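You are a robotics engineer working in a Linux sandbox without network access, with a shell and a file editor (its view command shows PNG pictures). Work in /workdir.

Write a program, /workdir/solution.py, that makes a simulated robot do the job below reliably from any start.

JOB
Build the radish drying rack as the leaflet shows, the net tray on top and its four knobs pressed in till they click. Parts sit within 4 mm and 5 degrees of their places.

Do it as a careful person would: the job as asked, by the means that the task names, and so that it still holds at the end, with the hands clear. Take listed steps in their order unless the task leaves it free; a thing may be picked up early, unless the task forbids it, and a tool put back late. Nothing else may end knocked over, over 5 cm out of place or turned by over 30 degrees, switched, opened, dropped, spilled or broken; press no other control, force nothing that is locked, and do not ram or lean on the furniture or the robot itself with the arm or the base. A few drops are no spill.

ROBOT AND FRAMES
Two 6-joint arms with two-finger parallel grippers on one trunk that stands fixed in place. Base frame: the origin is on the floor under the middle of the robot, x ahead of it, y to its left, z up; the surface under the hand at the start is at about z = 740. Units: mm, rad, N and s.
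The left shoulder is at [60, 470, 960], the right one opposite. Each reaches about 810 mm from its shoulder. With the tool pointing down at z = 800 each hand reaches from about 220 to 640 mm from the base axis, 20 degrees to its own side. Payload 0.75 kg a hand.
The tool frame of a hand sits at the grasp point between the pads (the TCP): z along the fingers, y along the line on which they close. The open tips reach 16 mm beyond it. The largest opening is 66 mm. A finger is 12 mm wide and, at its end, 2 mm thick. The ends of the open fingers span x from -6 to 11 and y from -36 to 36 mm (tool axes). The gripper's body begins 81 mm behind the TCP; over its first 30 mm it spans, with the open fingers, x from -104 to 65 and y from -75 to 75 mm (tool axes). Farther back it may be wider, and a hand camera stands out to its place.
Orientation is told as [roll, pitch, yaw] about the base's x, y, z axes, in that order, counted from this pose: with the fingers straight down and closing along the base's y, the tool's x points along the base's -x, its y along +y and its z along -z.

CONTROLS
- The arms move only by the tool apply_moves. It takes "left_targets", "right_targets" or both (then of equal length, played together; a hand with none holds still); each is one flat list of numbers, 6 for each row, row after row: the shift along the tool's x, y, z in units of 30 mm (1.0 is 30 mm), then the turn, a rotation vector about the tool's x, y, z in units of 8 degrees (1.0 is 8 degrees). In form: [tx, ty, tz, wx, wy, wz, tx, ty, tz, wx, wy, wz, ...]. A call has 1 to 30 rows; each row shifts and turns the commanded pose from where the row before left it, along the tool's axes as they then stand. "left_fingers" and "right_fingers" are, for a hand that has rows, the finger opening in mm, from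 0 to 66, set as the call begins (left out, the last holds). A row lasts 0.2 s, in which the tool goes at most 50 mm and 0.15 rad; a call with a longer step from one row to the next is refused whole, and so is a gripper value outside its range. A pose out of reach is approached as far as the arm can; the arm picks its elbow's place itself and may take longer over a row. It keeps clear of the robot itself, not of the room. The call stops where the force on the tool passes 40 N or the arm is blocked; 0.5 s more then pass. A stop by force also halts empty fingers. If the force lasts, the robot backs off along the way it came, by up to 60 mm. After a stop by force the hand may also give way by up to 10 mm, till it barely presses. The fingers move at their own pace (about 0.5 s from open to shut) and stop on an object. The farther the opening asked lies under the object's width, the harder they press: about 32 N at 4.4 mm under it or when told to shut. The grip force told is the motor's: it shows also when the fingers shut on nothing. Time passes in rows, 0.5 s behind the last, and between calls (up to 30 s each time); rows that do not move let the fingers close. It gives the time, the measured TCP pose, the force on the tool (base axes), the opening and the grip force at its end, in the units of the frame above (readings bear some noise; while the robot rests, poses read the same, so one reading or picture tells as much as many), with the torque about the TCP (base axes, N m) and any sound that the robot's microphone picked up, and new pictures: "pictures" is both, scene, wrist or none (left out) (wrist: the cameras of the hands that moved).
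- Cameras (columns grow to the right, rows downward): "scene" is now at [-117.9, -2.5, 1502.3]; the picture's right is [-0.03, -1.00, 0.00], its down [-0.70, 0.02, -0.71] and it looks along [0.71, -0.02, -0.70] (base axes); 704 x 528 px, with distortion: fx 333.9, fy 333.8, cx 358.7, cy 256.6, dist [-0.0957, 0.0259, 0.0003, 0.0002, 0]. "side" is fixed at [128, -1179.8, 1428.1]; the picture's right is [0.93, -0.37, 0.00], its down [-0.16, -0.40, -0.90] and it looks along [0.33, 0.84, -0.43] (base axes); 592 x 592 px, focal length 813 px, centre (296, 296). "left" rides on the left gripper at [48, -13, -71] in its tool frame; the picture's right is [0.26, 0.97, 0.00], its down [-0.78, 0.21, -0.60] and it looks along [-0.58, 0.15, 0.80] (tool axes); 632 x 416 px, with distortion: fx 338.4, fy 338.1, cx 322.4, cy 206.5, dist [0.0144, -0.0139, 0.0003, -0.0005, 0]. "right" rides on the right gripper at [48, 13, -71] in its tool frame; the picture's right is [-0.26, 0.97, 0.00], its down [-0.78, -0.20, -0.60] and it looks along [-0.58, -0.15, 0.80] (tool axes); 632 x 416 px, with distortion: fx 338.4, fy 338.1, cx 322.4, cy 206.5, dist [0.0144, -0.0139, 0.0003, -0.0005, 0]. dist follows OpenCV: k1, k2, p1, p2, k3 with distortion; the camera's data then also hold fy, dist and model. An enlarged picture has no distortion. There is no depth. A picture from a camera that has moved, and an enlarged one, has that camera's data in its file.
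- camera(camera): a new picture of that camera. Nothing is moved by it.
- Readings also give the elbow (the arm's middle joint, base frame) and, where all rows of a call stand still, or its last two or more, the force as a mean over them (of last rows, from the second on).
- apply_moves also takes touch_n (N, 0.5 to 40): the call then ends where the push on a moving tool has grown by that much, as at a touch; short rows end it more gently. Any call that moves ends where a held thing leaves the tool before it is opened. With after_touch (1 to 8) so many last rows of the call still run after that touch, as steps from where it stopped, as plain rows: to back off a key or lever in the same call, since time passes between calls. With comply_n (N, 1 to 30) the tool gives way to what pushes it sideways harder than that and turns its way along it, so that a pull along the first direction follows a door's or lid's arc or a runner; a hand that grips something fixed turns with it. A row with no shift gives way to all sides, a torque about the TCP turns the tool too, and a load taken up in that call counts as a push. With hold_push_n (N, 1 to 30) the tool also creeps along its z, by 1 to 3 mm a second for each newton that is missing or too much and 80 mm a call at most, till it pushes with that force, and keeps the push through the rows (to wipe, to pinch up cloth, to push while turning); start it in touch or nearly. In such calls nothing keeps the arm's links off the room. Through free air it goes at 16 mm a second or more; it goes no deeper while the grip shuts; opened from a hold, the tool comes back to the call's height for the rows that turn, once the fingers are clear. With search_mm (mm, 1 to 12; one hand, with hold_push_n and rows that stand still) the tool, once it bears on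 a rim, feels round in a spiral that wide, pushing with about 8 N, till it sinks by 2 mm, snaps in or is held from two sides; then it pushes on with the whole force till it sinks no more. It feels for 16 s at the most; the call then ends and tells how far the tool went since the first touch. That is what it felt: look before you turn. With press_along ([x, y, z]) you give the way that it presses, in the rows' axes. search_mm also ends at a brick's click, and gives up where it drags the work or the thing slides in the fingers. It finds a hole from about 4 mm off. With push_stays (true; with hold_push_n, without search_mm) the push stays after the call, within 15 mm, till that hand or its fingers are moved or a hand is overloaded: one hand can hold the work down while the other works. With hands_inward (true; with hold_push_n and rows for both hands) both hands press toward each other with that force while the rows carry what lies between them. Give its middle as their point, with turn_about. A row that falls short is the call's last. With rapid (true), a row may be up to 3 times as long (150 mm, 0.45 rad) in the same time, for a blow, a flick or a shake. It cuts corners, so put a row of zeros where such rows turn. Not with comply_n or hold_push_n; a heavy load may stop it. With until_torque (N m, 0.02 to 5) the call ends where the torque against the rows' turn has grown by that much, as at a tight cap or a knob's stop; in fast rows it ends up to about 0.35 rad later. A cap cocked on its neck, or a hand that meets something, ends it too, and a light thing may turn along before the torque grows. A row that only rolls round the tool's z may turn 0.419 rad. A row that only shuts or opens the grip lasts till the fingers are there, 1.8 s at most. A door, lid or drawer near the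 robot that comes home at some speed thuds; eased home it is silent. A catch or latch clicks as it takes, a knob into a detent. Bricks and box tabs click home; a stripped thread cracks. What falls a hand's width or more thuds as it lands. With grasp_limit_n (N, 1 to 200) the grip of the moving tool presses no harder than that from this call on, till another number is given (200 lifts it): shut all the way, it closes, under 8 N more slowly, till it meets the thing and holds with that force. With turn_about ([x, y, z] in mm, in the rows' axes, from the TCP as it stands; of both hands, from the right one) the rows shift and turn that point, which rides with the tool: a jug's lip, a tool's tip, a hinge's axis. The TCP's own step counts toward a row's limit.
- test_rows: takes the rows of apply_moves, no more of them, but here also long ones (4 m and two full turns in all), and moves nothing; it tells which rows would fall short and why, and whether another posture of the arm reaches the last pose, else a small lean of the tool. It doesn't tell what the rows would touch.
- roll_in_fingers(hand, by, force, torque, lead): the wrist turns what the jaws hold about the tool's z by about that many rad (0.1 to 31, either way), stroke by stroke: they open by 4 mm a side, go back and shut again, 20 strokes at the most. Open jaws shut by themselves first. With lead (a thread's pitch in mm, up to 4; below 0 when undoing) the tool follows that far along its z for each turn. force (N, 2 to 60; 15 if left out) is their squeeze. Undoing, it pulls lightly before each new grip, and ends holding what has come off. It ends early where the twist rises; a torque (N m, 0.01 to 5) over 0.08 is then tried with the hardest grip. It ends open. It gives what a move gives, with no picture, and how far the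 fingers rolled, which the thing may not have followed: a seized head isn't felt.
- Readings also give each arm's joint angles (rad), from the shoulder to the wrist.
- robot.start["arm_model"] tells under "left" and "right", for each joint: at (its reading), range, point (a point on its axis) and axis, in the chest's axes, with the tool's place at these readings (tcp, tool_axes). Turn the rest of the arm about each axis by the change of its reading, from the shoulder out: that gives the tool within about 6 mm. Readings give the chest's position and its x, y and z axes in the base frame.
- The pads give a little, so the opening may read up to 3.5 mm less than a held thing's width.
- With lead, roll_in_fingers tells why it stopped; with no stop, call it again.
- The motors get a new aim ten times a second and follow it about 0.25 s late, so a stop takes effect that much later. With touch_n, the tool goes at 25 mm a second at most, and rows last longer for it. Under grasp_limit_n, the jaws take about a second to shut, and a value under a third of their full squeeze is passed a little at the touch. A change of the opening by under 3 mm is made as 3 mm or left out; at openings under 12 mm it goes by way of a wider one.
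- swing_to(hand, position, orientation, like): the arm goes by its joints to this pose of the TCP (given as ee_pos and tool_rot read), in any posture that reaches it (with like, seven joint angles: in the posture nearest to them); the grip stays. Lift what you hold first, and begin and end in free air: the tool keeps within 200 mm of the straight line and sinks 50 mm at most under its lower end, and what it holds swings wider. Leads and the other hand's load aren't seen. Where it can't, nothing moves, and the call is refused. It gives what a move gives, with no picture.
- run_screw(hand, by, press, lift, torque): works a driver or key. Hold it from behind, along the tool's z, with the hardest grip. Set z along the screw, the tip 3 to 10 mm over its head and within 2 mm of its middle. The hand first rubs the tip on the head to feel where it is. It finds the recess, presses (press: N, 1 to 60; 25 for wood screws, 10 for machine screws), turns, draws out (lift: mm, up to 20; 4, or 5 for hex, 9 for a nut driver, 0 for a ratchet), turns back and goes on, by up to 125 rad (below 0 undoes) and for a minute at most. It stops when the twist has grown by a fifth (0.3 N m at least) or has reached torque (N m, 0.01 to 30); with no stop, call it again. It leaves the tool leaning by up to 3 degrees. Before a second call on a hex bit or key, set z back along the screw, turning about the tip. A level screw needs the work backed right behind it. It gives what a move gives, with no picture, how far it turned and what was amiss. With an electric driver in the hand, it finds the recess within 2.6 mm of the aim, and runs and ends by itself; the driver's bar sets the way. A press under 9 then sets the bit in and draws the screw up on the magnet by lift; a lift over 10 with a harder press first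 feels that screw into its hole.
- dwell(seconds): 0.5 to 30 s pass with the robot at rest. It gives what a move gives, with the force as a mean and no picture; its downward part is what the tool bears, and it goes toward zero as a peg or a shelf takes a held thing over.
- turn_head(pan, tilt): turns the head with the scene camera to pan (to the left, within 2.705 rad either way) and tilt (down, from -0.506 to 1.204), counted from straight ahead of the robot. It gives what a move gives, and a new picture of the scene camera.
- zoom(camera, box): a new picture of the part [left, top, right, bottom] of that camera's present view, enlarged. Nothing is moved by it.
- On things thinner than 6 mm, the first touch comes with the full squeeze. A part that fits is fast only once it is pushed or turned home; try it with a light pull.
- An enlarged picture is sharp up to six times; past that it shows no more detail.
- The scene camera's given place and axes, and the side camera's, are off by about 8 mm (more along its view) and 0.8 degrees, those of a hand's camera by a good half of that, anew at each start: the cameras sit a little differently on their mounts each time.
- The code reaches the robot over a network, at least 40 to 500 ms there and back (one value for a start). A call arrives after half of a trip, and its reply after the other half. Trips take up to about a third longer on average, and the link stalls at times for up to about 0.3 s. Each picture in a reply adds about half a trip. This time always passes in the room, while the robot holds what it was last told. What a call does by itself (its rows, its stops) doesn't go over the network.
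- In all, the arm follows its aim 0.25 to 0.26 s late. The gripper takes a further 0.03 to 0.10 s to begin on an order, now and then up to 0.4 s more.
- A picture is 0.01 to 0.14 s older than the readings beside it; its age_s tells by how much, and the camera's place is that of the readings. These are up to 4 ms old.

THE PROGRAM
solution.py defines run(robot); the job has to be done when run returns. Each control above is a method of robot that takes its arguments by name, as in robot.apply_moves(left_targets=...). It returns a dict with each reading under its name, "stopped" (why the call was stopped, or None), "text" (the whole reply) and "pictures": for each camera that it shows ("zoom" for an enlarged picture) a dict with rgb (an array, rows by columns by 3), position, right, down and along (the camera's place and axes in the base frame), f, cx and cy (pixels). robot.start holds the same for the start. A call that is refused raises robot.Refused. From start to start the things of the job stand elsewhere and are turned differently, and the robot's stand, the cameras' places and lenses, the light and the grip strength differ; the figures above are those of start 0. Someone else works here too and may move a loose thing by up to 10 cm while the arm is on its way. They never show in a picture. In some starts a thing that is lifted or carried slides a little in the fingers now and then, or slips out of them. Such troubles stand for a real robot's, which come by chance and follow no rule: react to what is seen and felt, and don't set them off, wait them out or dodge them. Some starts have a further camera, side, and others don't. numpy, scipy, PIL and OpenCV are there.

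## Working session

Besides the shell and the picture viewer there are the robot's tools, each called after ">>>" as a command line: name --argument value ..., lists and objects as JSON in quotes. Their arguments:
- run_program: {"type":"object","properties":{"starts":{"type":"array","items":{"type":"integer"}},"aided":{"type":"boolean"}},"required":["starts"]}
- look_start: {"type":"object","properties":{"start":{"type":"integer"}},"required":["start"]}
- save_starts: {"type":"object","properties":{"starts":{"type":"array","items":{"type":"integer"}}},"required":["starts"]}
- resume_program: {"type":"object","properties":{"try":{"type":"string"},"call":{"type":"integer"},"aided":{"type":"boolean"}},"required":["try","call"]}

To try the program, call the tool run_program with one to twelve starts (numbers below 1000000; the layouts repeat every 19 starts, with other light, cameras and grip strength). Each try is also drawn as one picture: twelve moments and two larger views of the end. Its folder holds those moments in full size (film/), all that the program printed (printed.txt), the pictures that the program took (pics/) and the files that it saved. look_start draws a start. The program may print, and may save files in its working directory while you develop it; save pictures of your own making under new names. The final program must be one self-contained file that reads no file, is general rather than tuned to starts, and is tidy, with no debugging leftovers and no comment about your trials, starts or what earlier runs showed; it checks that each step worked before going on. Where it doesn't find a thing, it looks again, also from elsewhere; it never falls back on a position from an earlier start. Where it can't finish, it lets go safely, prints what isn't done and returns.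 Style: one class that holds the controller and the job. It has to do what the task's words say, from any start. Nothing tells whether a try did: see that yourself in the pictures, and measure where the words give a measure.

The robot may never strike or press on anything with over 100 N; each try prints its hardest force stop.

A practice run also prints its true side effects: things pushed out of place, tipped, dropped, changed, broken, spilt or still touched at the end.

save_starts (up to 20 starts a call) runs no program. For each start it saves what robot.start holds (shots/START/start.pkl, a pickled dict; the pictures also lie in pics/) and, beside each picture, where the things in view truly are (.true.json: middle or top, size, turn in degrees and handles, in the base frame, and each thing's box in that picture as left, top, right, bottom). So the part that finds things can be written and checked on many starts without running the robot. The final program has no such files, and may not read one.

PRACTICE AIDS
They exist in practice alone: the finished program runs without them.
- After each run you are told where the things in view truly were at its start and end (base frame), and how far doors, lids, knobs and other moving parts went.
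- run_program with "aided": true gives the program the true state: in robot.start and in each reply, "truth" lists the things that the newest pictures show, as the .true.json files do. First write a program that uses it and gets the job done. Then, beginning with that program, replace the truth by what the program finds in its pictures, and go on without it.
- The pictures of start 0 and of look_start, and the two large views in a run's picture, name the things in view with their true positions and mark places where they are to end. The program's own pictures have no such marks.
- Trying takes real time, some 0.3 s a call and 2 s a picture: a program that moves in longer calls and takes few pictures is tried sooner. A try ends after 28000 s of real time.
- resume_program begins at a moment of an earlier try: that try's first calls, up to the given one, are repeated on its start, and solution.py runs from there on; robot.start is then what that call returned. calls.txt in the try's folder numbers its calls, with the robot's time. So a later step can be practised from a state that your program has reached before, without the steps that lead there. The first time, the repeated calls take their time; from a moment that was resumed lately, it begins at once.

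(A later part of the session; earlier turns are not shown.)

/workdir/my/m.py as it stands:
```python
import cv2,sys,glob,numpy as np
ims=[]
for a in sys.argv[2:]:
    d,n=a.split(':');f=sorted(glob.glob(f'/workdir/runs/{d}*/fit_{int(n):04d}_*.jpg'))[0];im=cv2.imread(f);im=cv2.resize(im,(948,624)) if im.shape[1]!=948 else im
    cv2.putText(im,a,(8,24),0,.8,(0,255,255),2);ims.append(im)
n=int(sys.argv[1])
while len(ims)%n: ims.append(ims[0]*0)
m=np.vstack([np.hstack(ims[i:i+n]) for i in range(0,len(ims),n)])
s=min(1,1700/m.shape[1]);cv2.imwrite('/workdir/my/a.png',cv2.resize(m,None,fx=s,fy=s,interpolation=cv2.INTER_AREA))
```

```bash
cd /workdir; awk '{c=substr($1,2)+0; if (c>=497 && c<=521) print}' runs/072_start118/dbg.txt | cut -c1-220; python my/m.py 3 072_start118:539 072_start118:550 072_start118:554 072_start118:601 072_start118:615 072_start115:415 072_start117:129 072_start117:370 072_start117:419
```

```text
[498 850s]     lift n=4 1.2 -0.2 31.7 F 0.7 0.0 -1.6
[499 851s]   hold r -2.0 1.3 -1.2 1.4 -0.9 -0.8 a=0.83/129
[501 857s]   look r slatted tray rel 0.7 -0.1 2.0 moved 0.7 0.0 0.0 a=0.84/328 all=0.79/477  hold 1.3 -0.2 0.1 -0.8 -0.4 0.4 a=0.30/71
[502 859s]     settle z=140.0 n=1 off -0.3 0.1 0.1 F -1.2 -2.2 0.3
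[503 860s]     square n=1 off 0.3 -0.1 0.0
[507 864s]     glide n=3 from 2.4 2.6 31.6 to -1.0 -0.1 16.4 F -2.2 -2.3 -0.7
[508 864s]   look r slatted tray rel 0.1 -0.2 -0.1 moved 0.1 0.0 -0.0 a=0.82/262 all=0.78/420  hold 0.2 -0.0 -0.1 -0.1 -0.3 0.1 a=0.35/78
[511 868s]     glide n=3 from -1.2 0.4 16.2 to 1.6 0.7 15.0 F -1.5 -0.3 1.4
[511 868s]   lower False 1.3 -0.1 15.0 0.6 -0.7 -0.4
[514 870s]     lift n=3 0.1 -0.4 13.6 F 0.8 0.5 -1.5
[515 872s]   grip 16.2
[517 874s]   look r slatted tray rel 0.4 0.1 1.5 moved -0.2 -0.1 0.1 a=0.88/350 all=0.81/496  hold 0.0 0.0 -0.1 0.1 -0.2 -0.1 a=0.26/73
[517 874s]     settle z=140.2 n=0 off 0.2 0.5 1.7 F 2.3 3.0 -0.6
[517 874s]     square n=0 off -0.0 0.2 0.1
```

View /workdir/my/a.png

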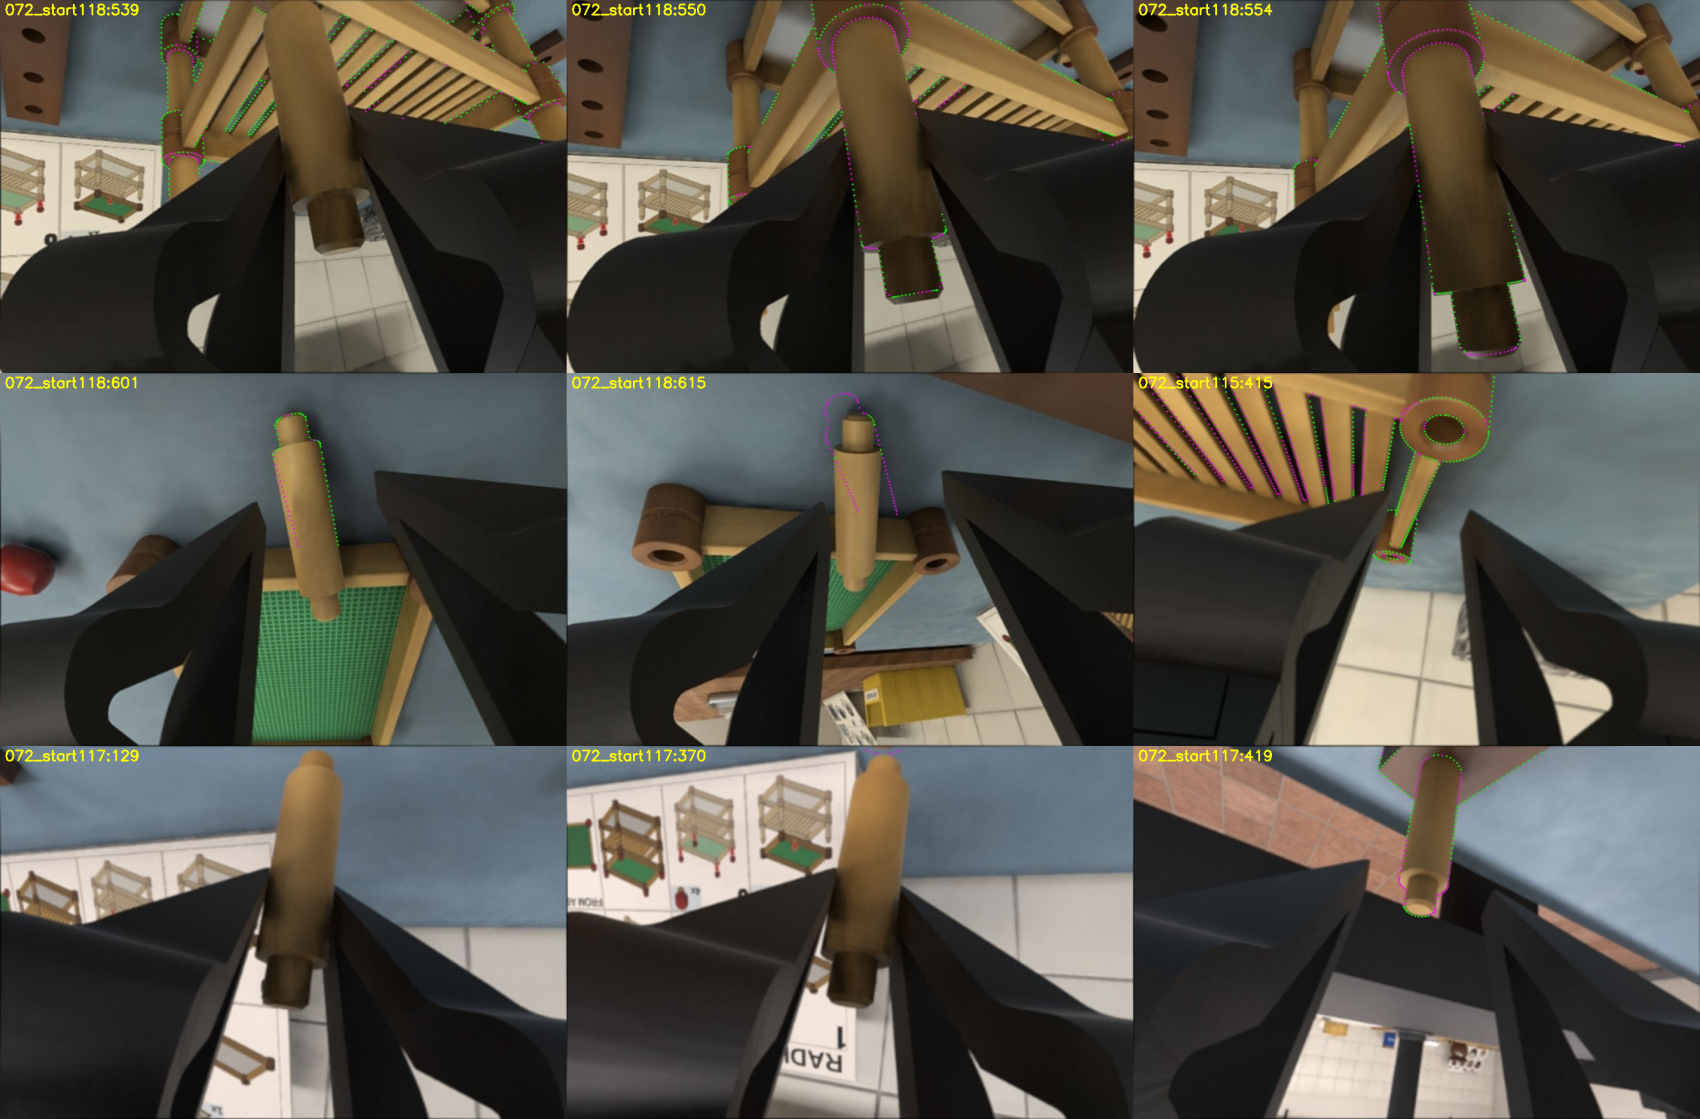

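```bash
cd /workdir; wc -l src/*.py; cat src/h_job.py
```

```text
    19 src/0_head.py
   105 src/a_geometry.py
   125 src/b_shapes.py
   244 src/c_vision.py
   134 src/d_parts.py
   215 src/dd_search.py
   184 src/e_arms.py
    80 src/f_room.py
   188 src/g_plans.py
   784 src/h_job.py
  2078 total
# ---------------------------------------------------------------- the job

STEPS = [("drip tray", "drip tray"), ("lower posts", "post"), ("slatted tray", "slatted tray"),
         ("upper posts", "post"), ("net tray", "net tray"), ("knobs", "knob")]  # name, kind of part
PATIENCE = 8  # troubles without a part being added
WORKTOP = [(x, y, TABLE_Z) for x in (190, 800) for y in (-760, 760)] + [(600, 0, 1000)]
SITES = [pose((x, y, TABLE_Z), about_z(turn)) for x in range(440, 561, 20) for y in range(-260, 261, 15)
         for turn in np.radians(np.arange(0, 180, 15))]
LOOKOUTS = [(520, 330, -1.4), (330, 200, -0.3), (330, 420, 0.3), (560, 260, -0.7)]  # x, y, heading on the left side
TRAY_LOOKOUTS = [(20, 190, 0, 0, 0), (-110, 150, 0, 28, 0), (-20, 170, 0, 15, 80), (0, 190, 0, 30, 160),
                 (-20, 170, 0, 15, -80), (-40, 170, 1.3, 25, 0), (-40, 170, -1.3, 25, 0)]  # ahead, up, turn, tilt, roll
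RESISTANCE = 6.5  # N; a larger upward force tells that the hand or its load rests on something
TOUCH = 3.6  # N; on the way down, so much more than the load's weight tells that it has met something
CAUTION = np.array([0.08, 0.08, 0.02])
LEAD = 0.4  # a hand that meets resistance strays outward, so it aims this much short
PLAYS = {"post": 1.3, "knob": 2.0} | dict.fromkeys(TRAYS, 1.5)  # mm and degrees; further out of line, a part jams
UPRIGHT = 1.05  # degrees; a post that is let go leaning more may jump out of its socket
FRESH_HOLD = spread(2, 2)  # how well it is known where a part lies in the fingers that have just shut on it
KNOB_PROUD = 2.3  # a knob that has not clicked stands this much above its seat


class RackBuilder:
    """Drives both arms and builds the rack. A step that goes wrong raises RuntimeError."""

    def __init__(self, robot):
        self.robot = robot
        self.arms = [make_arm("left"), make_arm("right")]
        self.head, self.head_picture = frame(np.eye(4)), None
        self.lens = frame(np.eye(4), self.head)
        self.things, self.fence, self.table = [], np.zeros((0, 3)), None
        self.awkward, self.missed, self.clicked, self.snapped = [], [], set(), False
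        self.site, self.surveyed, self.calibrated = None, False, False
        self.step, self.setbacks = 0, 0
        self.read(robot.start)
        for arm in self.arms:
            arm.aim = arm.q.copy()

    # ------------------------------------------------------------ moving

    def read(self, reply):
        """Takes in the readings of a reply, and what was heard: a knob's click, or something that fell."""
        heard = str(reply.get("heard", ""))
        self.snapped |= "snap" in heard
        self.surveyed &= "thud" not in heard
        for arm in self.arms:
            turn = Rotation.from_euler("xyz", reply[f"{arm.name}_tool_rot"]).as_matrix() @ TOOL_DOWN
            arm.q = backward(pose(reply[f"{arm.name}_ee_pos"] - arm.shoulder, turn))
            arm.width = reply[f"{arm.name}_gripper_width"]
            arm.force = np.array(reply.get(f"{arm.name}_mean force", reply[f"{arm.name}_ft_force"]))
            arm.hand.T = hand_pose(arm, arm.q)
            for side, finger in zip((-1, 1), arm.fingers):
                finger.T = pose((0, side * arm.width / 2, 0))

    def send(self, arm, aims, opening=None, **options):
        """Takes the commanded pose through these joint aims."""
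        aims = [q for a, b in zip([arm.aim] + aims, aims) for q in joint_line(a, b, 48, eased=False)]
        if opening is not None:
            options[f"{arm.name}_fingers"] = opening
        for first in range(0, len(aims), 30):
            batch = aims[first:first + 30]
            options[f"{arm.name}_targets"] = rows_between([arm.aim] + batch).ravel().tolist()
            reply = self.robot.apply_moves(**options)
            self.read(reply)
            halted = reply["stopped"] or "out of reach" in reply["text"]
            arm.aim = arm.q.copy() if halted else batch[-1]
            if halted:
                arm.way, arm.sag = np.zeros(6), np.zeros(6)
            if arm.held and arm.width < WIDTHS[arm.held.kind] / 2:
                self.things.remove(arm.held)
                lost, arm.held = arm.held, None
                raise RuntimeError(f"the {lost.kind} slipped out of the {arm.name} hand")
            if halted:
                raise RuntimeError(f"the {arm.name} arm stopped: {reply['stopped'] or 'out of reach'}")
        return reply

    def drive(self, arm, path, **options):
        """Moves the joints along a path through free air, each aimed ahead by its friction."""
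        q, aims = arm.q, []
        for goal in path:
            arm.way = np.where(np.abs(goal - q) > 1e-4, np.sign(goal - q), arm.way)
            q = goal
            aims.append(aim_for(arm, q))
        self.send(arm, aims, **options)
        arm.sag += 0.5 * (q - arm.q)

    def slide(self, arm, point, goal, step=5.0, height_weight=1.0, caution=0.004):
        """Takes a point of the hand straight to goal. The command only shifts, as small turns get lost."""
        start, first = carry(arm.hand.T, point), arm.q
        q, aims = arm.q, [arm.aim]
        count = int(np.linalg.norm(goal - start) / step) + 1
        for place in np.linspace(start, goal, count + 1)[1:]:
            aim = shifted_aim(aims[-1], shift_for(arm, q, arm.way, point, place, height_weight, caution))
            moved, arm.way = give_way(arm.way, aim - aims[-1], friction(arm, q))
            q = q + moved
            aims.append(aim)
        self.send(arm, aims[1:])
        unforeseen = (np.abs(q - first) < 1e-4) & (np.abs(arm.q - first) > 0.002)
        arm.way = np.where(unforeseen, np.sign(arm.q - first), arm.way)

    def settle(self, arm, point, goal, height=1.5, tries=5):
        """Brings a point of the hand onto goal, in height to within height; gives how far it stays above."""
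        for _ in range(tries):
            miss = goal - carry(arm.hand.T, point)
            if np.hypot(*miss[:2]) < 0.7 and abs(miss[2]) < height or miss[2] < 0 and arm.force[2] > RESISTANCE:
                break
            self.slide(arm, point, goal, 12, 0.7 / height)
        return (carry(arm.hand.T, point) - goal)[2]

    def lift(self, arm, point, by):
        """Raises a point of the hand straight up, the first part of the way with care."""
        start = carry(arm.hand.T, point)
        for height in (5, 11, by, by):
            if carry(arm.hand.T, point)[2] < start[2] + height - 3:
                self.slide(arm, point, start + height * UP, 4)

    def square_up(self, arm, T, tolerance):
        """Turns the hand to T, first a little aside so that the last turn is large enough to be followed."""
        for _ in range(4):
            miss = rotation_vector(T[:3, :3] @ arm.hand.T[:3, :3].T)
            if np.linalg.norm(miss / np.radians(tolerance)) < 1:
                break
            goal = self.reach(arm, T)
            arm.sag += arm.aim - aim_for(arm, arm.q)
            self.drive(arm, [goal + (0, -0.004, 0, 0, 0.03, 0), goal])

    def reach(self, arm, T):
        """The joints for a hand pose."""
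        q = joints_for(arm, T)
        if q is None:
            raise RuntimeError(f"the {arm.name} arm cannot reach")
        return q

    def points(self, *left_out):
        """All that the arms keep clear of, apart from these things."""
        return obstacles([thing for thing in self.things if thing not in left_out], self.fence)

    def travel(self, arm, T, **options):
        """Takes the hand to T, clear of everything."""
        arm.slack = np.eye(4)
        path = route(arm, self.reach(arm, T), self.points(arm.held))
        if path is None:
            raise RuntimeError(f"there is no free way for the {arm.name} arm")
        self.drive(arm, path, **options)

    def visit(self, arm, T):
        """Takes the empty hand to a lookout; tells whether there was room for it."""
        q = joints_for(arm, T, 0.05)
        if q is None or clearance(arm, q, self.points(), 66) < SAFE_GAP + 5:
            return False
        self.travel(arm, T, opening=66)
        return True

    def set_fingers(self, arm, opening):
        self.send(arm, [arm.aim] * 2, opening=opening, **({} if opening else {"grasp_limit_n": 200}))

    def park(self, *arms):
        """Takes the arms out of each other's way and out of the head's view."""
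        for arm in arms:
            T = pose((330, 640 * arm.side, 1060), leaning(0.56 * arm.side, 0))
            if arm.held:
                T = hand_pose(arm, raised(arm, np.r_[0.56 * arm.side, arm.q[1:]], 1060, 0))
            if np.linalg.norm(place_of(arm.hand) - T[:3, 3]) < 40:
                continue
            if route(arm, self.reach(arm, T), self.points(arm.held)) is None:
                self.drive(arm, joint_line(arm.q, raised(arm, arm.q, place_of(arm.hand)[2] + 70, 0), 15))
            self.travel(arm, T)

    def make_way(self, arm):
        self.park(*(other for other in self.arms if other is not arm))

    # ------------------------------------------------------------ seeing

    def hand_view(self, arm):
        return make_view(self.send(arm, [arm.aim], pictures="wrist")["pictures"][arm.name], arm.camera)

    def head_view(self, points, lens):
        """A sharp view of the region round the points, put together from enlarged pictures."""
        picture = self.head_picture
        local = carry(inverse(self.head.T), points)
        pixels = picture["f"] * local[:, :2] / local[:, 2:] + (picture["cx"], picture["cy"])
        (left, top), (right, bottom) = np.clip([pixels.min(0) - 6, pixels.max(0) + 6], 0, picture["rgb"].shape[1::-1])
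        cuts = np.linspace(left, right, int(0.7 * (right - left) / (bottom - top)) + 2)
        boxes = [(max(left, a - 4), top, min(right, b + 4), bottom) for a, b in zip(cuts, cuts[1:])]
        tiles = [self.robot.zoom(camera="scene", box=[int(v) for v in box])["pictures"]["zoom"] for box in boxes]
        return make_view(stitch(tiles), lens)

    def turn_head(self, pan):
        self.head_picture = self.robot.turn_head(pan=pan, tilt=0.85)["pictures"]["scene"]
        self.head.T = camera_pose(self.head_picture)

    def calibrate_head(self):
        """Finds how the scene camera sits on its mount from the trays, which lie flat and are of known size."""
        self.turn_head(0.0)
        self.lens.T = np.eye(4)
        view, trays = balance(self.head_view(WORKTOP, self.lens)), []
        table = table_cells(view)[1]
        for kind in TRAYS[::-1]:
            tray = part(kind, seek_tray(view, trays, table, kind, 0))
            if agreement(fit([view], [tray], [(tray, spread(6, (1, 1, 3)))])[0])[0] > 0.55:
                trays.append(part(kind, pose((*tray.T[:2, 3], TABLE_Z), about_z(bearing(tray.T[:, 0])))))
        for _ in range(2):
            fit([view], trays, [(self.lens, spread(8, 0.8))] + [(t, leeway(t, 15, 3)) for t in trays], search=False)

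    def missing(self, kind):
        return COUNTS[kind] - len(of_kind(self.things, kind))

    def gather(self, view, hands):
        """Adds the posts and knobs that lie about in a view, as far as any are missing."""
        for kind in ("knob", "post"):
            for _ in range(self.missing(kind)):
                self.things += find_stray(view, self.things + hands, self.table, kind)

    def survey(self):
        """Finds all parts anew, and what else stands on the table."""
        self.park(*self.arms)
        held = [arm.held for arm in self.arms if arm.held]
        boards = [board.T for board in of_kind(self.things, "board")]
        for pan in (0.0, 0.15, -0.15):
            self.turn_head(pan)
            view = balance(self.head_view(WORKTOP, self.lens))
            bare, table = table_cells(view)
            things = find_kit(view, table, [kind for kind in TRAYS if not of_kind(held, kind)], boards)
            lacking = [kind for kind in TRAYS + ["board"] if len(of_kind(things + held, kind)) < COUNTS[kind]]
            if not lacking:
                break
        else:
            raise RuntimeError(f"the {lacking[0]} is not to be seen")
        foreign = clutter(view, things, bare)
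        self.things, self.table, self.fence = things + held, table & ~foreign, fence_round(foreign)
        self.gather(view, [])
        if not held:
            self.search_closely()
        self.awkward = [thing for thing in of_kind(self.things, "post", "knob") if thing.parent is None]
        self.surveyed = True

    def search_closely(self):
        """Looks with the hand cameras, from several sides, for posts and knobs that the head cannot see."""
        for arm, (x, y, heading) in itertools.product(self.arms, LOOKOUTS):
            if self.calibrated and (self.missing("post") > 0 or self.missing("knob") > 0):
                self.make_way(arm)
                if self.visit(arm, pose((x, y * arm.side, 1050), leaning(heading * arm.side, 0))):
                    view = self.hand_view(arm)
                    fit([view], self.things + arm.fingers, [(arm.hand, spread(3, 0.6))], wanted=self.things)
                    self.gather(balance(view), arm.fingers)

    def calibrate_camera(self, arm, views):
        """Finds where the camera sits on the hand from the open fingers, which are all that these views share."""
        view = SimpleNamespace(**vars(views[0]) | {"rgb": np.median([view.rgb for view in views], axis=0)})
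        before, results = arm.camera.T, []
        for depth in range(-12, 13, 3):
            arm.camera.T = twist(np.array(MOUNTS[arm.name])) @ pose(depth * UP)
            for doubt in (spread((3, 3, 2), 0.4), spread(1, 0.3)):
                groups, _ = fit([view], arm.fingers, [(arm.camera, doubt)])
            results.append((agreement(groups)[0], arm.camera.T))
        arm.camera.T = max(results, key=lambda result: result[0])[1]
        arm.sightings = [(q, T @ before @ inverse(arm.camera.T), doubt) for q, T, doubt in arm.sightings]

    def calibrate_arm(self, arm, tray):
        """Finds the arm's errors from pictures of a tray."""
        arm.sightings, arm.errors, views = [], np.zeros(18), []
        heading = bearing(place_of(tray) - arm.shoulder)
        near = max(0.0, np.linalg.norm((place_of(tray) - arm.shoulder)[:2]) - 500)
        for ahead, height, turn, tilt, roll in TRAY_LOOKOUTS:
            place = place_of(tray) + about_z(heading) @ (ahead - near, 0, height)
            if not self.visit(arm, pose(place, leaning(heading + turn, tilt, roll))):
                continue
            views.append(self.hand_view(arm))
            self.calibrate_camera(arm, views)
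            doubt = spread(*((14, 3.5), (8, 2.5), (5, 1.5))[min(len(arm.sightings), 2)])
            groups, left = fit(views[-1:], self.things + arm.fingers, [(arm.hand, doubt)], wanted=self.things)
< truncated lines 283-512 >
...he {thing.kind} does not go into its place")
        self.release(arm, seat, goal)
        self.look(arm, thing, 4.0)
        off, lean = inverse(goal) @ thing.T, {"post": 4, "knob": 8}.get(thing.kind, 2)
        if seat and (np.linalg.norm(off[:3, 3]) > 3 or angle_between(off[:3, 2], UP) > lean):
            attach(thing, None)
        elif seat and seat.kind in TRAYS:
            self.setbacks = 0

    def move(self, plan, seat, goal):
        """Takes the plan's thing, unless it is in the hand already, and leaves it at goal."""
        if plan.cost == np.inf:
            raise RuntimeError("a part cannot be brought to its place")
        arm, thing = plan.arm, plan.thing
        self.make_way(arm)
        if not arm.held:
            self.missed.append(place_of(thing))
            if not self.seize(arm, thing, plan.hold):
                return
            self.missed.pop()
            self.lift(arm, carry(thing.T, foot(thing)), HOVER)
            if self.check_hold(arm, self.hand_view(arm)) < 0.15:
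                arm.fumbled = True
                raise RuntimeError(f"the {thing.kind} lies askew in the {arm.name} hand")
        self.leave(arm, seat, goal)

    def press(self, knob):
        """Presses a knob down with the shut fingers, ever harder, till it clicks."""
        points, options = self.points(knob), []
        for arm, tilt in itertools.product(self.arms, range(0, 57, 8)):
            arm.slack = np.eye(4)
            top = carry(world(knob), KNOB_HEAD * UP)
            poses = [pose(top) @ spin @ pose(turn=leaning(0, tilt)) @ pose(-FINGERTIP) for spin in SPINS]
            cost, T = best_station(arm, poses, points, None, 0.7 * self.setbacks)
            options.append((cost + tilt / 25 + np.linalg.norm(place_of(arm.hand) - top) / 2000, arm, T))
        _, arm, T = min(options, key=lambda option: option[0])
        if T is None:
            raise RuntimeError("a knob cannot be reached from above")
        self.make_way(arm)
        self.travel(arm, shifted(T, HOVER * UP), opening=30)
        self.look(arm, knob, 2.0)
        self.set_fingers(arm, 0)
        top = carry(world(knob), KNOB_HEAD * UP)
        self.slide(arm, FINGERTIP, top + 5 * UP, 4)
        self.settle(arm, FINGERTIP, top + 2 * UP, 1.0)
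        aims, motion, trim = [arm.aim], jacobian(arm.q), np.zeros(3)
        for push in np.arange(4, 52, 3.5):
            aims.append(aims[0] - push * motion[2] / STIFFNESS[1] + np.linalg.inv(motion)[:, :3] @ trim)
            self.send(arm, aims[-1:])
            trim += 0.7 * (top - carry(arm.hand.T, FINGERTIP)) * (1, 1, 0)
            if self.snapped or arm.force[2] > 35.5:
                break
        self.send(arm, aims[::-1])
        self.lift(arm, FINGERTIP, HOVER)
        if not self.snapped:
            raise RuntimeError("a knob does not click")
        self.snapped, self.setbacks = False, 0

    # ------------------------------------------------------------ building

    def loose(self, kind):
        """The parts of a kind that are not in the rack: one that is in a hand, or else all."""
        held = of_kind([arm.held for arm in self.arms if arm.held], kind)
        return held or [thing for thing in of_kind(self.things, kind) if lineage(thing)[-1].kind != TRAYS[0]]

    def choose_site(self, base, knob_cost):
        """A pose for the rack that both arms reach well, if possible where its base stands now."""
        knobs, trays = self.loose("knob"), of_kind(self.things, *TRAYS)
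        around = np.r_[self.fence, skins(of_kind(self.things, "board", *TRAYS[1:]))]
        around = around[np.unique(np.round(around[:, :2] / 6), axis=0, return_index=True)[1]]
        options = [(0.0, base.T)] + [(1.5, T) for T in SITES]
        options = [(cost + site_cost(self.arms, T, around), T) for cost, T in options]
        ways = {tray.kind: takings(self.arms, tray, self.points(tray, *knobs)) for tray in trays}
        points, best = self.points(*knobs, *trays), (np.inf, None)
        for cost, T in sorted(options, key=lambda option: option[0]):
            if cost >= best[0]:
                break
            track = sweep(base.T, T, 20)
            cost += sum(knob_cost for knob in knobs if in_the_way(track, skins([knob]), 12))
            if cost >= best[0] or in_the_way(track, around, 8):
                continue
            for more in building_costs(self.arms, T, {k: ways[k] for k in TRAYS[T is base.T:]}, points):
                cost += max(0, more - 3)
                if cost >= best[0]:
                    break
            else:
                best = (cost, T)
        if best[1] is None:
            raise RuntimeError("there is no room for the rack")
        return best[1]

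    def free_spots(self, thing, later):
        """Spots on the table for a thing: in reach, in view and clear of the present and the later things."""
        others, eye = [other for other in self.things + later if other is not thing], place_of(self.lens)
        spots = PLAN[::5, ::5][~grown(~self.table, 50)[::5, ::5]]
        room = KDTree(obstacles(others, self.fence)[:, :2]).query(spots)[0]
        spots = np.c_[spots, np.full(len(spots), TABLE_Z)]
        seen = cast(others, eye, unit(spots + 10 * UP - eye))[3] < 0
        reach = np.min([np.linalg.norm((spots - arm.shoulder)[:, :2], axis=1) for arm in self.arms], axis=0)
        order = np.abs(reach - 400) / 100 + 100 / (room + 1) + np.linalg.norm(spots - place_of(thing), axis=1) / 400
        spots = [spots[k] for k in np.argsort(order) if room[k] > 45 and seen[k] and reach[k] < 620]
        while spots:
            yield spots[0]
            spots = [spot for spot in spots if np.linalg.norm(spot - spots[0]) > 90]

    def lay_aside(self, thing, goals, later, cost):
        """Lays a post or knob where it can be taken to a goal at less than this cost, among the later things."""
        now, then = self.points(thing), obstacles([other for other in later if other is not thing], self.fence)
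        ways = takings(self.arms, thing, now, makeshift=True)
        for T in (T for spot in self.free_spots(thing, later) for T in resting_poses(thing.kind, spot)):
            plan = best_move(ways, T, now)
            onward = takings(self.arms, part(thing.kind, T), then) if plan.cost < np.inf else []
            if any(best_move(onward, goal, then).cost < cost for goal in goals):
                self.move(plan, None, T)
                return True
        return False

    def put_back(self, arm):
        """Leaves a hand's load out of the way: a post in a board, a tray where it was, or else on a free spot."""
        thing, points = arm.held, self.points(arm.held)
        spots, posts = list(self.free_spots(thing, [])), skins(of_kind(self.things, "post"))
        poses = [T for spot in spots for T in resting_poses(thing.kind, spot)]
        poses += [set_down(thing.kind, pose(spot) @ spin @ pose(turn=world(thing)[:3, :3]))
                  for spot in spots for spin in SPINS[::3]]
        if thing.kind in TRAYS:
            poses = [T for T in [thing.origin] + poses if gap_around(T, points) > 3]
        options = [(None, T) for T in poses]
        if thing.kind == "post" and self.setbacks <= PATIENCE:
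            options[:0] = [(board, pose(hole)) for board in of_kind(self.things, "board") for hole in HOLES
                           if np.linalg.norm(posts - carry(world(board), hole), axis=1).min() > 20]
        for seat, goal in options:
            if best_leaving(arm, thing.kind, thing.T, world(frame(goal, seat)), points)[0] < np.inf:
                return self.leave(arm, seat, goal)
        raise RuntimeError(f"there is no place to put the {thing.kind} down")

    def clear_site(self):
        """Lays aside one knob or stray post that the rack would cover, hide or put out of reach; tells if it did."""
        base, eye = of_kind(self.things, TRAYS[0])[0], place_of(self.lens)
        track = [part(TRAYS[0], T) for T in sweep(base.T, self.site, 40)[1:-1]]
        for thing in list(self.awkward):
            built = rack(self.site, len(TRAYS) - (thing.kind == "post"))
            later = built + track + of_kind(self.things, "board", "knob")
            goals = [world(built[-1]) @ pose(corner) for corner in CORNERS]
            points = obstacles([other for other in later if other is not thing], self.fence)
            hidden = cast(built, eye, unit(place_of(thing) - eye)[None])[3][0] >= 0
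            ways = [] if hidden else takings(self.arms, thing, points)
            if any(best_move(ways, goal, points).cost < FAIR_COST + 1 for goal in goals):
                self.awkward.remove(thing)
            elif self.lay_aside(thing, goals, later, FAIR_COST):
                return True
        return False

    def set_base(self, base):
        """Slides the drip tray to where the rack can be built; at full reach it is too heavy to lift."""
        self.site = self.choose_site(base, np.inf)
        if self.site is base.T:
            return
        points = self.points(base)
        plan = best_slide(takings(self.arms, base, points), self.site, points)
        if plan.cost == np.inf:
            raise RuntimeError("the drip tray cannot be brought to its place")
        arm, self.surveyed = plan.arm, False
        self.make_way(arm)
        self.seize(arm, base, plan.hold)
        try:
            track = [T @ inverse(base.T) for T in sweep(world(base), self.site, 7)]
            self.drive(arm, [self.reach(arm, shifted(T, 3 * UP)) for T in track])
            self.settle(arm, TCP, track[-1][:3, 3], 1.5, 2)
        finally:
            self.release(arm, None, pose((*place_of(base)[:2], TABLE_Z), about_z(bearing(world(base)[:, 0]))))

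    def delay(self, thing, shoulder):
        """Orders posts or knobs: stray ones first, then those that bar the way, then the nearest; missed ones last."""
        place = place_of(thing)
        barring = any(np.linalg.norm(place_of(other) - place) < 130 for other in self.awkward)
        misses = sum(np.linalg.norm(other - place) < 15 for other in self.missed)
        return np.linalg.norm(place - shoulder) + 1000 * (thing.parent is not None) - 150 * barring + 800 * misses

    def fill_corner(self, tray, corners):
        """Puts a post or knob into one of these corners of a tray, or lays one ready for that."""
        kind, options = fastener(tray), []
        for corner in corners:
            goal = pose(corner + KNOB_PROUD * (kind == "knob") * UP)
            shoulder = self.arms[not any(corner is left for left in ordered_corners(tray)[:2])].shoulder
            for thing in sorted(self.loose(kind), key=lambda t: self.delay(t, shoulder)):
                plan = self.plan(thing, world(tray) @ goal)
                if plan.cost < FAIR_COST:
                    return self.move(plan, tray, goal)
                options.append((plan, goal))
        if not options:
            raise RuntimeError(f"a {kind} is not to be found")
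        plan, goal = min(options, key=lambda option: option[0].cost)
        goals = [world(tray) @ pose(corner) for corner in corners]
        for thing in self.loose(kind) if plan.cost > FAIR_COST + 3 else []:
            if self.lay_aside(thing, goals, self.things, min(plan.cost - 2, 2 * FAIR_COST)):
                return
        self.move(plan, tray, goal)

    def stack(self, below):
        """Sets the next tray on the four posts."""
        tray = self.loose(TRAYS[TRAYS.index(below.kind) + 1])[0]
        self.move(self.plan(tray, world(below) @ pose(TIER * UP)), below, pose(TIER * UP))
        self.surveyed &= tray.parent is None

    def fasten(self, tray, seats):
        """Presses the next knob that stands in the top tray; tells whether one was waiting."""
        self.clicked &= {k for k, knob in enumerate(seats) if knob}
        for k, knob in enumerate(seats):
            if knob and k not in self.clicked:
                self.press(knob)
                self.clicked.add(k)
                self.surveyed &= len(self.clicked) < len(seats)
                return True
        return False

    def advance(self):
        """Does the next thing that the leaflet asks for; tells whether anything was left to do."""
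        if not self.calibrated:
            self.calibrate()
        if not self.surveyed:
            self.survey()
        base = of_kind(self.things, TRAYS[0])[0]
        built, top = family(self.things, base), top_tray(self.things, base)
        tier, corners = TRAYS.index(top.kind), ordered_corners(top)
        seats = [standing_in(built, top, corner) for corner in corners]
        empty = [corner for corner, thing in zip(corners, seats) if not thing]
        if len(built) == 1 and (self.site is None or not same_stand(self.site, world(base))):
            self.site = self.choose_site(base, 0.3)
        settled = len(built) > 1 or same_stand(self.site, world(base))
        self.site = world(base) if settled else self.site
        self.step = min(1 + 2 * tier + (not empty), len(STEPS) - 1) if settled else 0
        due = STEPS[self.step][1]
        for arm in self.arms:
            if arm.held:
                if arm.held.kind != due or not empty and due == "knob" or arm.fumbled or self.setbacks > 2:
                    self.put_back(arm)
                    return True
                break
        else:
            if self.fasten(top, seats) if due == "knob" else self.clear_site():
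                return True
        if not settled:
            self.set_base(base)
        elif empty:
            self.fill_corner(top, empty)
            self.surveyed &= len(empty) > 1 or due == "knob"
        elif due in TRAYS:
            self.stack(top)
        else:
            return False
        return True

    def get_clear(self):
        """Opens the empty hands and takes the arms away."""
        for arm in self.arms:
            if not arm.held and arm.width < 27:
                self.set_fingers(arm, 40)
        self.park(*self.arms)

    def work(self):
        """Builds the rack; after each trouble it looks at everything again."""
        trouble, troubles = "it takes too many steps", (RuntimeError, ValueError, LookupError, self.robot.Refused)
        for _ in range(70):
            try:
                if self.setbacks and not self.surveyed:
                    self.get_clear()
                if not self.advance():
                    print("The rack is built and its four knobs have clicked.")
                    return
            except troubles as error:
                self.surveyed, self.setbacks = False, self.setbacks + 1
                if self.setbacks > PATIENCE:
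                    trouble = error
                    break
        for arm in self.arms * 2:
            with contextlib.suppress(*troubles):
                if arm.held:
                    self.put_back(arm)
        with contextlib.suppress(*troubles):
            self.get_clear()
        print(f"Not done: {', '.join(name for name, _ in STEPS[self.step:])} ({trouble}).")


def run(robot):
    RackBuilder(robot).work()
```

```bash
cd /workdir; sed -n 280,515p src/h_job.py
```

```text
        self.park(*self.arms)
        self.calibrate_head()
        self.survey()
        arms = self.arms
        for _ in range(3):
            trays = [min(of_kind(self.things, *TRAYS), key=lambda t: np.linalg.norm(place_of(t) - arm.shoulder))
                     for arm in arms]
            for arm, tray in zip(arms, trays):
                self.make_way(arm)
                self.calibrate_arm(arm, tray)
            self.survey()
            arms = [arm for arm, tray in zip(arms, trays) if len(arm.sightings) < 4
                    or np.linalg.norm(place_of(of_kind(self.things, tray.kind)[0]) - place_of(tray)) > 3]
            if not arms:
                self.calibrated = True
                return self.search_closely()
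        raise RuntimeError(f"the {arms[0].name} arm could not be calibrated")

    def check_hold(self, arm, view):
        """Sees how the load sits in the fingers; it may have slid or turned between them."""
        thing, hold, results = arm.held, arm.held.T, []
        for handicap, doubt in ((0, thing.doubt), (0.05, FRESH_HOLD), (0.1, spread((7, 1.5, 7), (2, 12, 2)))):
            thing.parent, thing.T = frame(np.eye(4), arm.hand), hold
            groups, left = fit([view], self.things + arm.fingers, [(thing.parent, doubt)], wanted=[thing])
            attach(thing, arm.hand)
            results.append((agreement(groups)[0] - handicap, thing.T, left[0] + spread(0.2, 0.2)))
        share, thing.T, thing.doubt = max(results, key=lambda result: result[0])
        return share

    def look(self, arm, target, play=1.0):
        """Corrects from fresh pictures where the hand, its load and a target are; play scales the target's doubt."""
        views = [self.hand_view(arm)]
        if arm.held:
            self.check_hold(arm, views[0])
        if target is None:
            return views[0]
        root = lineage(target)[-1]
        group = family(self.things, root)
        wanted, free = list(group), [(arm.hand, spread(1.5, 0.4)), (root, leeway(root, 5, 2))]
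        if target is not root:
            sway = (0.4, 0.4, 0.3) if target.kind in TRAYS else (1.5, 1.5, 0)
            free.append((target, play * spread((0.6, 0.6, 0.4), sway)))
        if arm.held and arm.held.kind in TRAYS:
            lens = frame(np.eye(4), self.lens)
            views.append(self.head_view(skins([target, arm.held]), lens))
            wanted.append(arm.held)
            free += [(lens, spread(2, 0.1)), (arm.held, spread(0.5, 0.3))]
        groups, _ = fit(views, self.things + arm.fingers + [arm.body], free, wanted)
        share, count = agreement(groups, [target])
        if agreement(groups, group)[0] < (0.42 if group[1:] else 0.55) or share < 0.4 and count > 50:
            raise RuntimeError(f"the {target.kind} is not where it was")
        keep_pose(arm)
        return views[0]

    def see_lean(self, arm, socket):
        """Sees by how many degrees the post in the hand leans in the socket that it stands in."""
        post, view = arm.held, self.hand_view(arm)
        post.parent, post.T = socket, np.eye(4)
        free = [(arm.hand, spread(1.2, 0.4)), (post, spread((0.25, 0.25, 0.1), (2, 2, 0)))]
        fit([view], self.things + arm.fingers, free, [post, socket.parent])
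        attach(post, arm.hand)
        keep_pose(arm)
        return angle_between(world(post)[:3, 2], world(socket)[:3, 2])

    def see_neighbours(self, arm, view, thing):
        """Corrects from a view where the things round a lying thing are."""
        for other in self.things:
            if other.parent is None and other is not thing and KDTree(skins([other])).query(place_of(thing))[0] < 60:
                before, group = other.T, family(self.things, other)
                if not borne_out(view, [t for t in self.things if t not in group] + arm.fingers, group):
                    other.T = before

    # ------------------------------------------------------------ handling

    def plan(self, thing, goal):
        """The best arm and hold for bringing a thing to goal; after setbacks it also tries others."""
        for arm in self.arms:
            arm.slack = np.eye(4)
        points = self.points(thing)
        return best_move(takings(self.arms, thing, points), goal, points, min(1.0, 0.4 * self.setbacks))

    def seize(self, arm, thing, hold):
        """Grips a thing so that it has the pose hold in the hand; tells whether, seen from near by, there was room."""
        opening = opening_for(part(thing.kind, hold))
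        self.travel(arm, world(thing) @ inverse(hold) @ pose(-BACK_OFF * UP), opening=opening)
        view = self.look(arm, thing)
        T = world(thing) @ inverse(hold)
        if is_lying(thing):
            self.see_neighbours(arm, view, thing)
            if clearance(arm, self.reach(arm, T), self.points(thing), opening, low=True) < 1.5:
                return False
        self.square_up(arm, T @ pose((5 - BACK_OFF) * UP), 1.2)
        self.slide(arm, TCP, carry(T, -20 * UP), 10)
        self.slide(arm, TCP, T[:3, 3] + 2 * UP, 7)
        self.settle(arm, TCP, T[:3, 3], 1.0, 3)
        if np.linalg.norm(place_of(arm.hand) - T[:3, 3]) < 7:
            self.set_fingers(arm, 0)
        if not -3.5 < arm.width - WIDTHS[thing.kind] < 1.5 + 11 * abs(hold[1, 2]):
            self.back_off(arm, opening)
            raise RuntimeError(f"the {arm.name} hand did not get hold of the {thing.kind}")
        thing.origin, thing.doubt, arm.held, arm.fumbled, self.snapped = world(thing), FRESH_HOLD, thing, False, False
        self.awkward = [other for other in self.awkward if other is not thing]
        attach(thing, arm.hand)
        return True

    def back_off(self, arm, opening):
        """Opens the fingers and draws the hand back along them."""
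        self.set_fingers(arm, opening)
        self.slide(arm, TCP, carry(arm.hand.T, -BACK_OFF * UP), 10)

    def release(self, arm, seat, T):
        """Lets go of the load, which then has the pose T in the frame of seat, and draws the hand back."""
        thing, arm.held = arm.held, None
        if thing:
            opening, thing.parent, thing.T = opening_for(thing), seat, T
            self.back_off(arm, opening)

    def glide(self, arm, point, goal, heights, slant):
        """Lowers a point of the hand to these heights above goal till it meets something; gives its offset from goal.

        It steers by slant times its drop at the most, for joints that turn back make the hand jump.
        """
        limit = RESISTANCE if arm.held.kind == "knob" and heights[0] < 12 else TOUCH - WEIGHTS[arm.held.kind]
        for height in heights:
            here = carry(arm.hand.T, point)
            aside, drop = (goal - here) * (1, 1, 0), here[2] - goal[2] - height
            if drop > 0.5:
                aside = unit(aside) * min(np.linalg.norm(aside), slant * drop)
                self.slide(arm, point, here + aside - drop * UP, 12, 0.5, CAUTION * (1 if slant > 0.3 else 3))
            if arm.force[2] > limit:
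                self.send(arm, [arm.aim] * 4)
            if arm.force[2] > limit:
                break
        return carry(arm.hand.T, point) - goal

    def bear(self, arm, force):
        """Bears down on what the hand has met; the command shifts as the soft joints give, so the hand stays put."""
        motion = jacobian(arm.q)[:3]
        shift = -force * motion @ (motion[2] / STIFFNESS)
        self.send(arm, [shifted_aim(arm.aim, share * shift) for share in (0.3, 0.65, 1)])

    def lower(self, arm, seat, goal, play):
        """Brings the load gently down to goal in the seat's frame, if it is in line within play; tells if it sits."""
        thing = arm.held

        def target(height):
            return shifted(world(frame(goal, seat)), height * UP)

        def glide(heights, slant):
            inward = LEAD * unit((arm.shoulder - place_of(arm.hand)) * (1, 1, 0))
            return self.glide(arm, carry(thing.T, foot(thing)), carry(target(0), foot(thing)) + inward, heights, slant)

        self.settle(arm, carry(thing.T, foot(thing)), carry(target(HOVER), foot(thing)), 4.0, 2)
        self.square_up(arm, target(HOVER) @ inverse(thing.T), (0.5, 0.5, 0.25) if thing.kind in TRAYS else 0.5)
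        if seat is None:
            glide((22, 15, 10, 6, 3, 1, -1, -3), 0.4)
            return True
        loosely = thing.kind == "post" and seat.kind in TRAYS
        if loosely:
            self.send(arm, [arm.aim] * 2, grasp_limit_n=1)
        glide((24, 20, 18, 16.5), 0.8)
        self.look(arm, seat)
        miss = glide((15.5, 14.3, 13), 0.6)
        if max(np.hypot(*miss[:2]), angle_between(world(thing)[:3, 2], target(0)[:3, 2])) > play:
            return False
        miss = glide((11, 9, 7, 5), 0.25)
        if loosely:
            return self.stroke(arm, frame(goal, seat))
        if miss[2] > 9 or glide((2.6, 0.5, 0.5), 0.1)[2] > 2.3:
            return False
        self.bear(arm, WEIGHTS[thing.kind] + 0.5)
        return True

    def stroke(self, arm, socket):
        """Slides a light grip straight down a post, which seats it and sets it upright; tells whether it stands so."""
        post, points = arm.held, self.points(arm.held)
        self.check_hold(arm, self.hand_view(arm))
        if (place_of(post) - place_of(socket))[2] > 7.5:
            return False
        self.glide(arm, carry(post.T, grip_on(post)), carry(world(socket), grip_on(post)), (2.6, 0.5), 0.1)
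        aside, caution = np.zeros(3), 10 * CAUTION
        for length in (15, 6, 4):
            grip, lowest = carry(post.T, grip_on(post)), self.reach(arm, shifted(arm.hand.T, -(length + 2) * UP))
            if clearance(arm, lowest, points, opening_for(post)) > 1:
                self.slide(arm, grip, carry(arm.hand.T, grip) + aside - length * UP, 1.5, 0.5, caution)
                if self.see_lean(arm, socket) < UPRIGHT:
                    return True
                aside, caution = carry(world(socket), grip_on(post)) - carry(world(post), grip_on(post)), 3 * CAUTION
        arm.fumbled = True
        raise RuntimeError("a post does not stand upright")

    def draw_out(self, arm, seat, goal):
        """Lifts the load straight up till it is clear of its seat."""
        if arm.held:
            height = (world(arm.held) - world(frame(goal, seat)))[2, 3]
            self.lift(arm, carry(arm.held.T, foot(arm.held)), HOVER - height)
            self.set_fingers(arm, 0)

    def leave(self, arm, seat, goal):
        """Leaves the load at goal, a pose in the frame of seat (None: on the table), and checks that it sits there."""
        thing = arm.held
        for attempt in range(6):
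            arm.slack, hold = np.eye(4), thing.T
            play, whim = PLAYS[thing.kind] * (1 + 0.09 * attempt), 0.7 * (self.setbacks + attempt // 2)
            T = best_leaving(arm, thing.kind, hold, world(frame(goal, seat)), self.points(thing), whim)[1]
            if T is None:
                raise RuntimeError(f"the {thing.kind} cannot be set down as it is held")
            goal = inverse(world(frame(np.eye(4), seat))) @ T @ hold
            self.travel(arm, shifted(T, HOVER * UP))
            self.look(arm, seat)
            seated = False
            try:
                seated = angle_between(hold[:3, 2], thing.T[:3, 2]) < 5 and self.lower(arm, seat, goal, play)
            finally:
                if not seated:
                    self.draw_out(arm, seat, goal)
            if seated:
                break
        else:
            arm.fumbled = thing.kind not in TRAYS
            raise RuntimeError(f"the {thing.kind} does not go into its place")
        self.release(arm, seat, goal)
        self.look(arm, thing, 4.0)
        off, lean = inverse(goal) @ thing.T, {"post": 4, "knob": 8}.get(thing.kind, 2)
        if seat and (np.linalg.norm(off[:3, 3]) > 3 or angle_between(off[:3, 2], UP) > lean):
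            attach(thing, None)
        elif seat and seat.kind in TRAYS:
            self.setbacks = 0

    def move(self, plan, seat, goal):
        """Takes the plan's thing, unless it is in the hand already, and leaves it at goal."""
        if plan.cost == np.inf:
            raise RuntimeError("a part cannot be brought to its place")
        arm, thing = plan.arm, plan.thing
        self.make_way(arm)
        if not arm.held:
```

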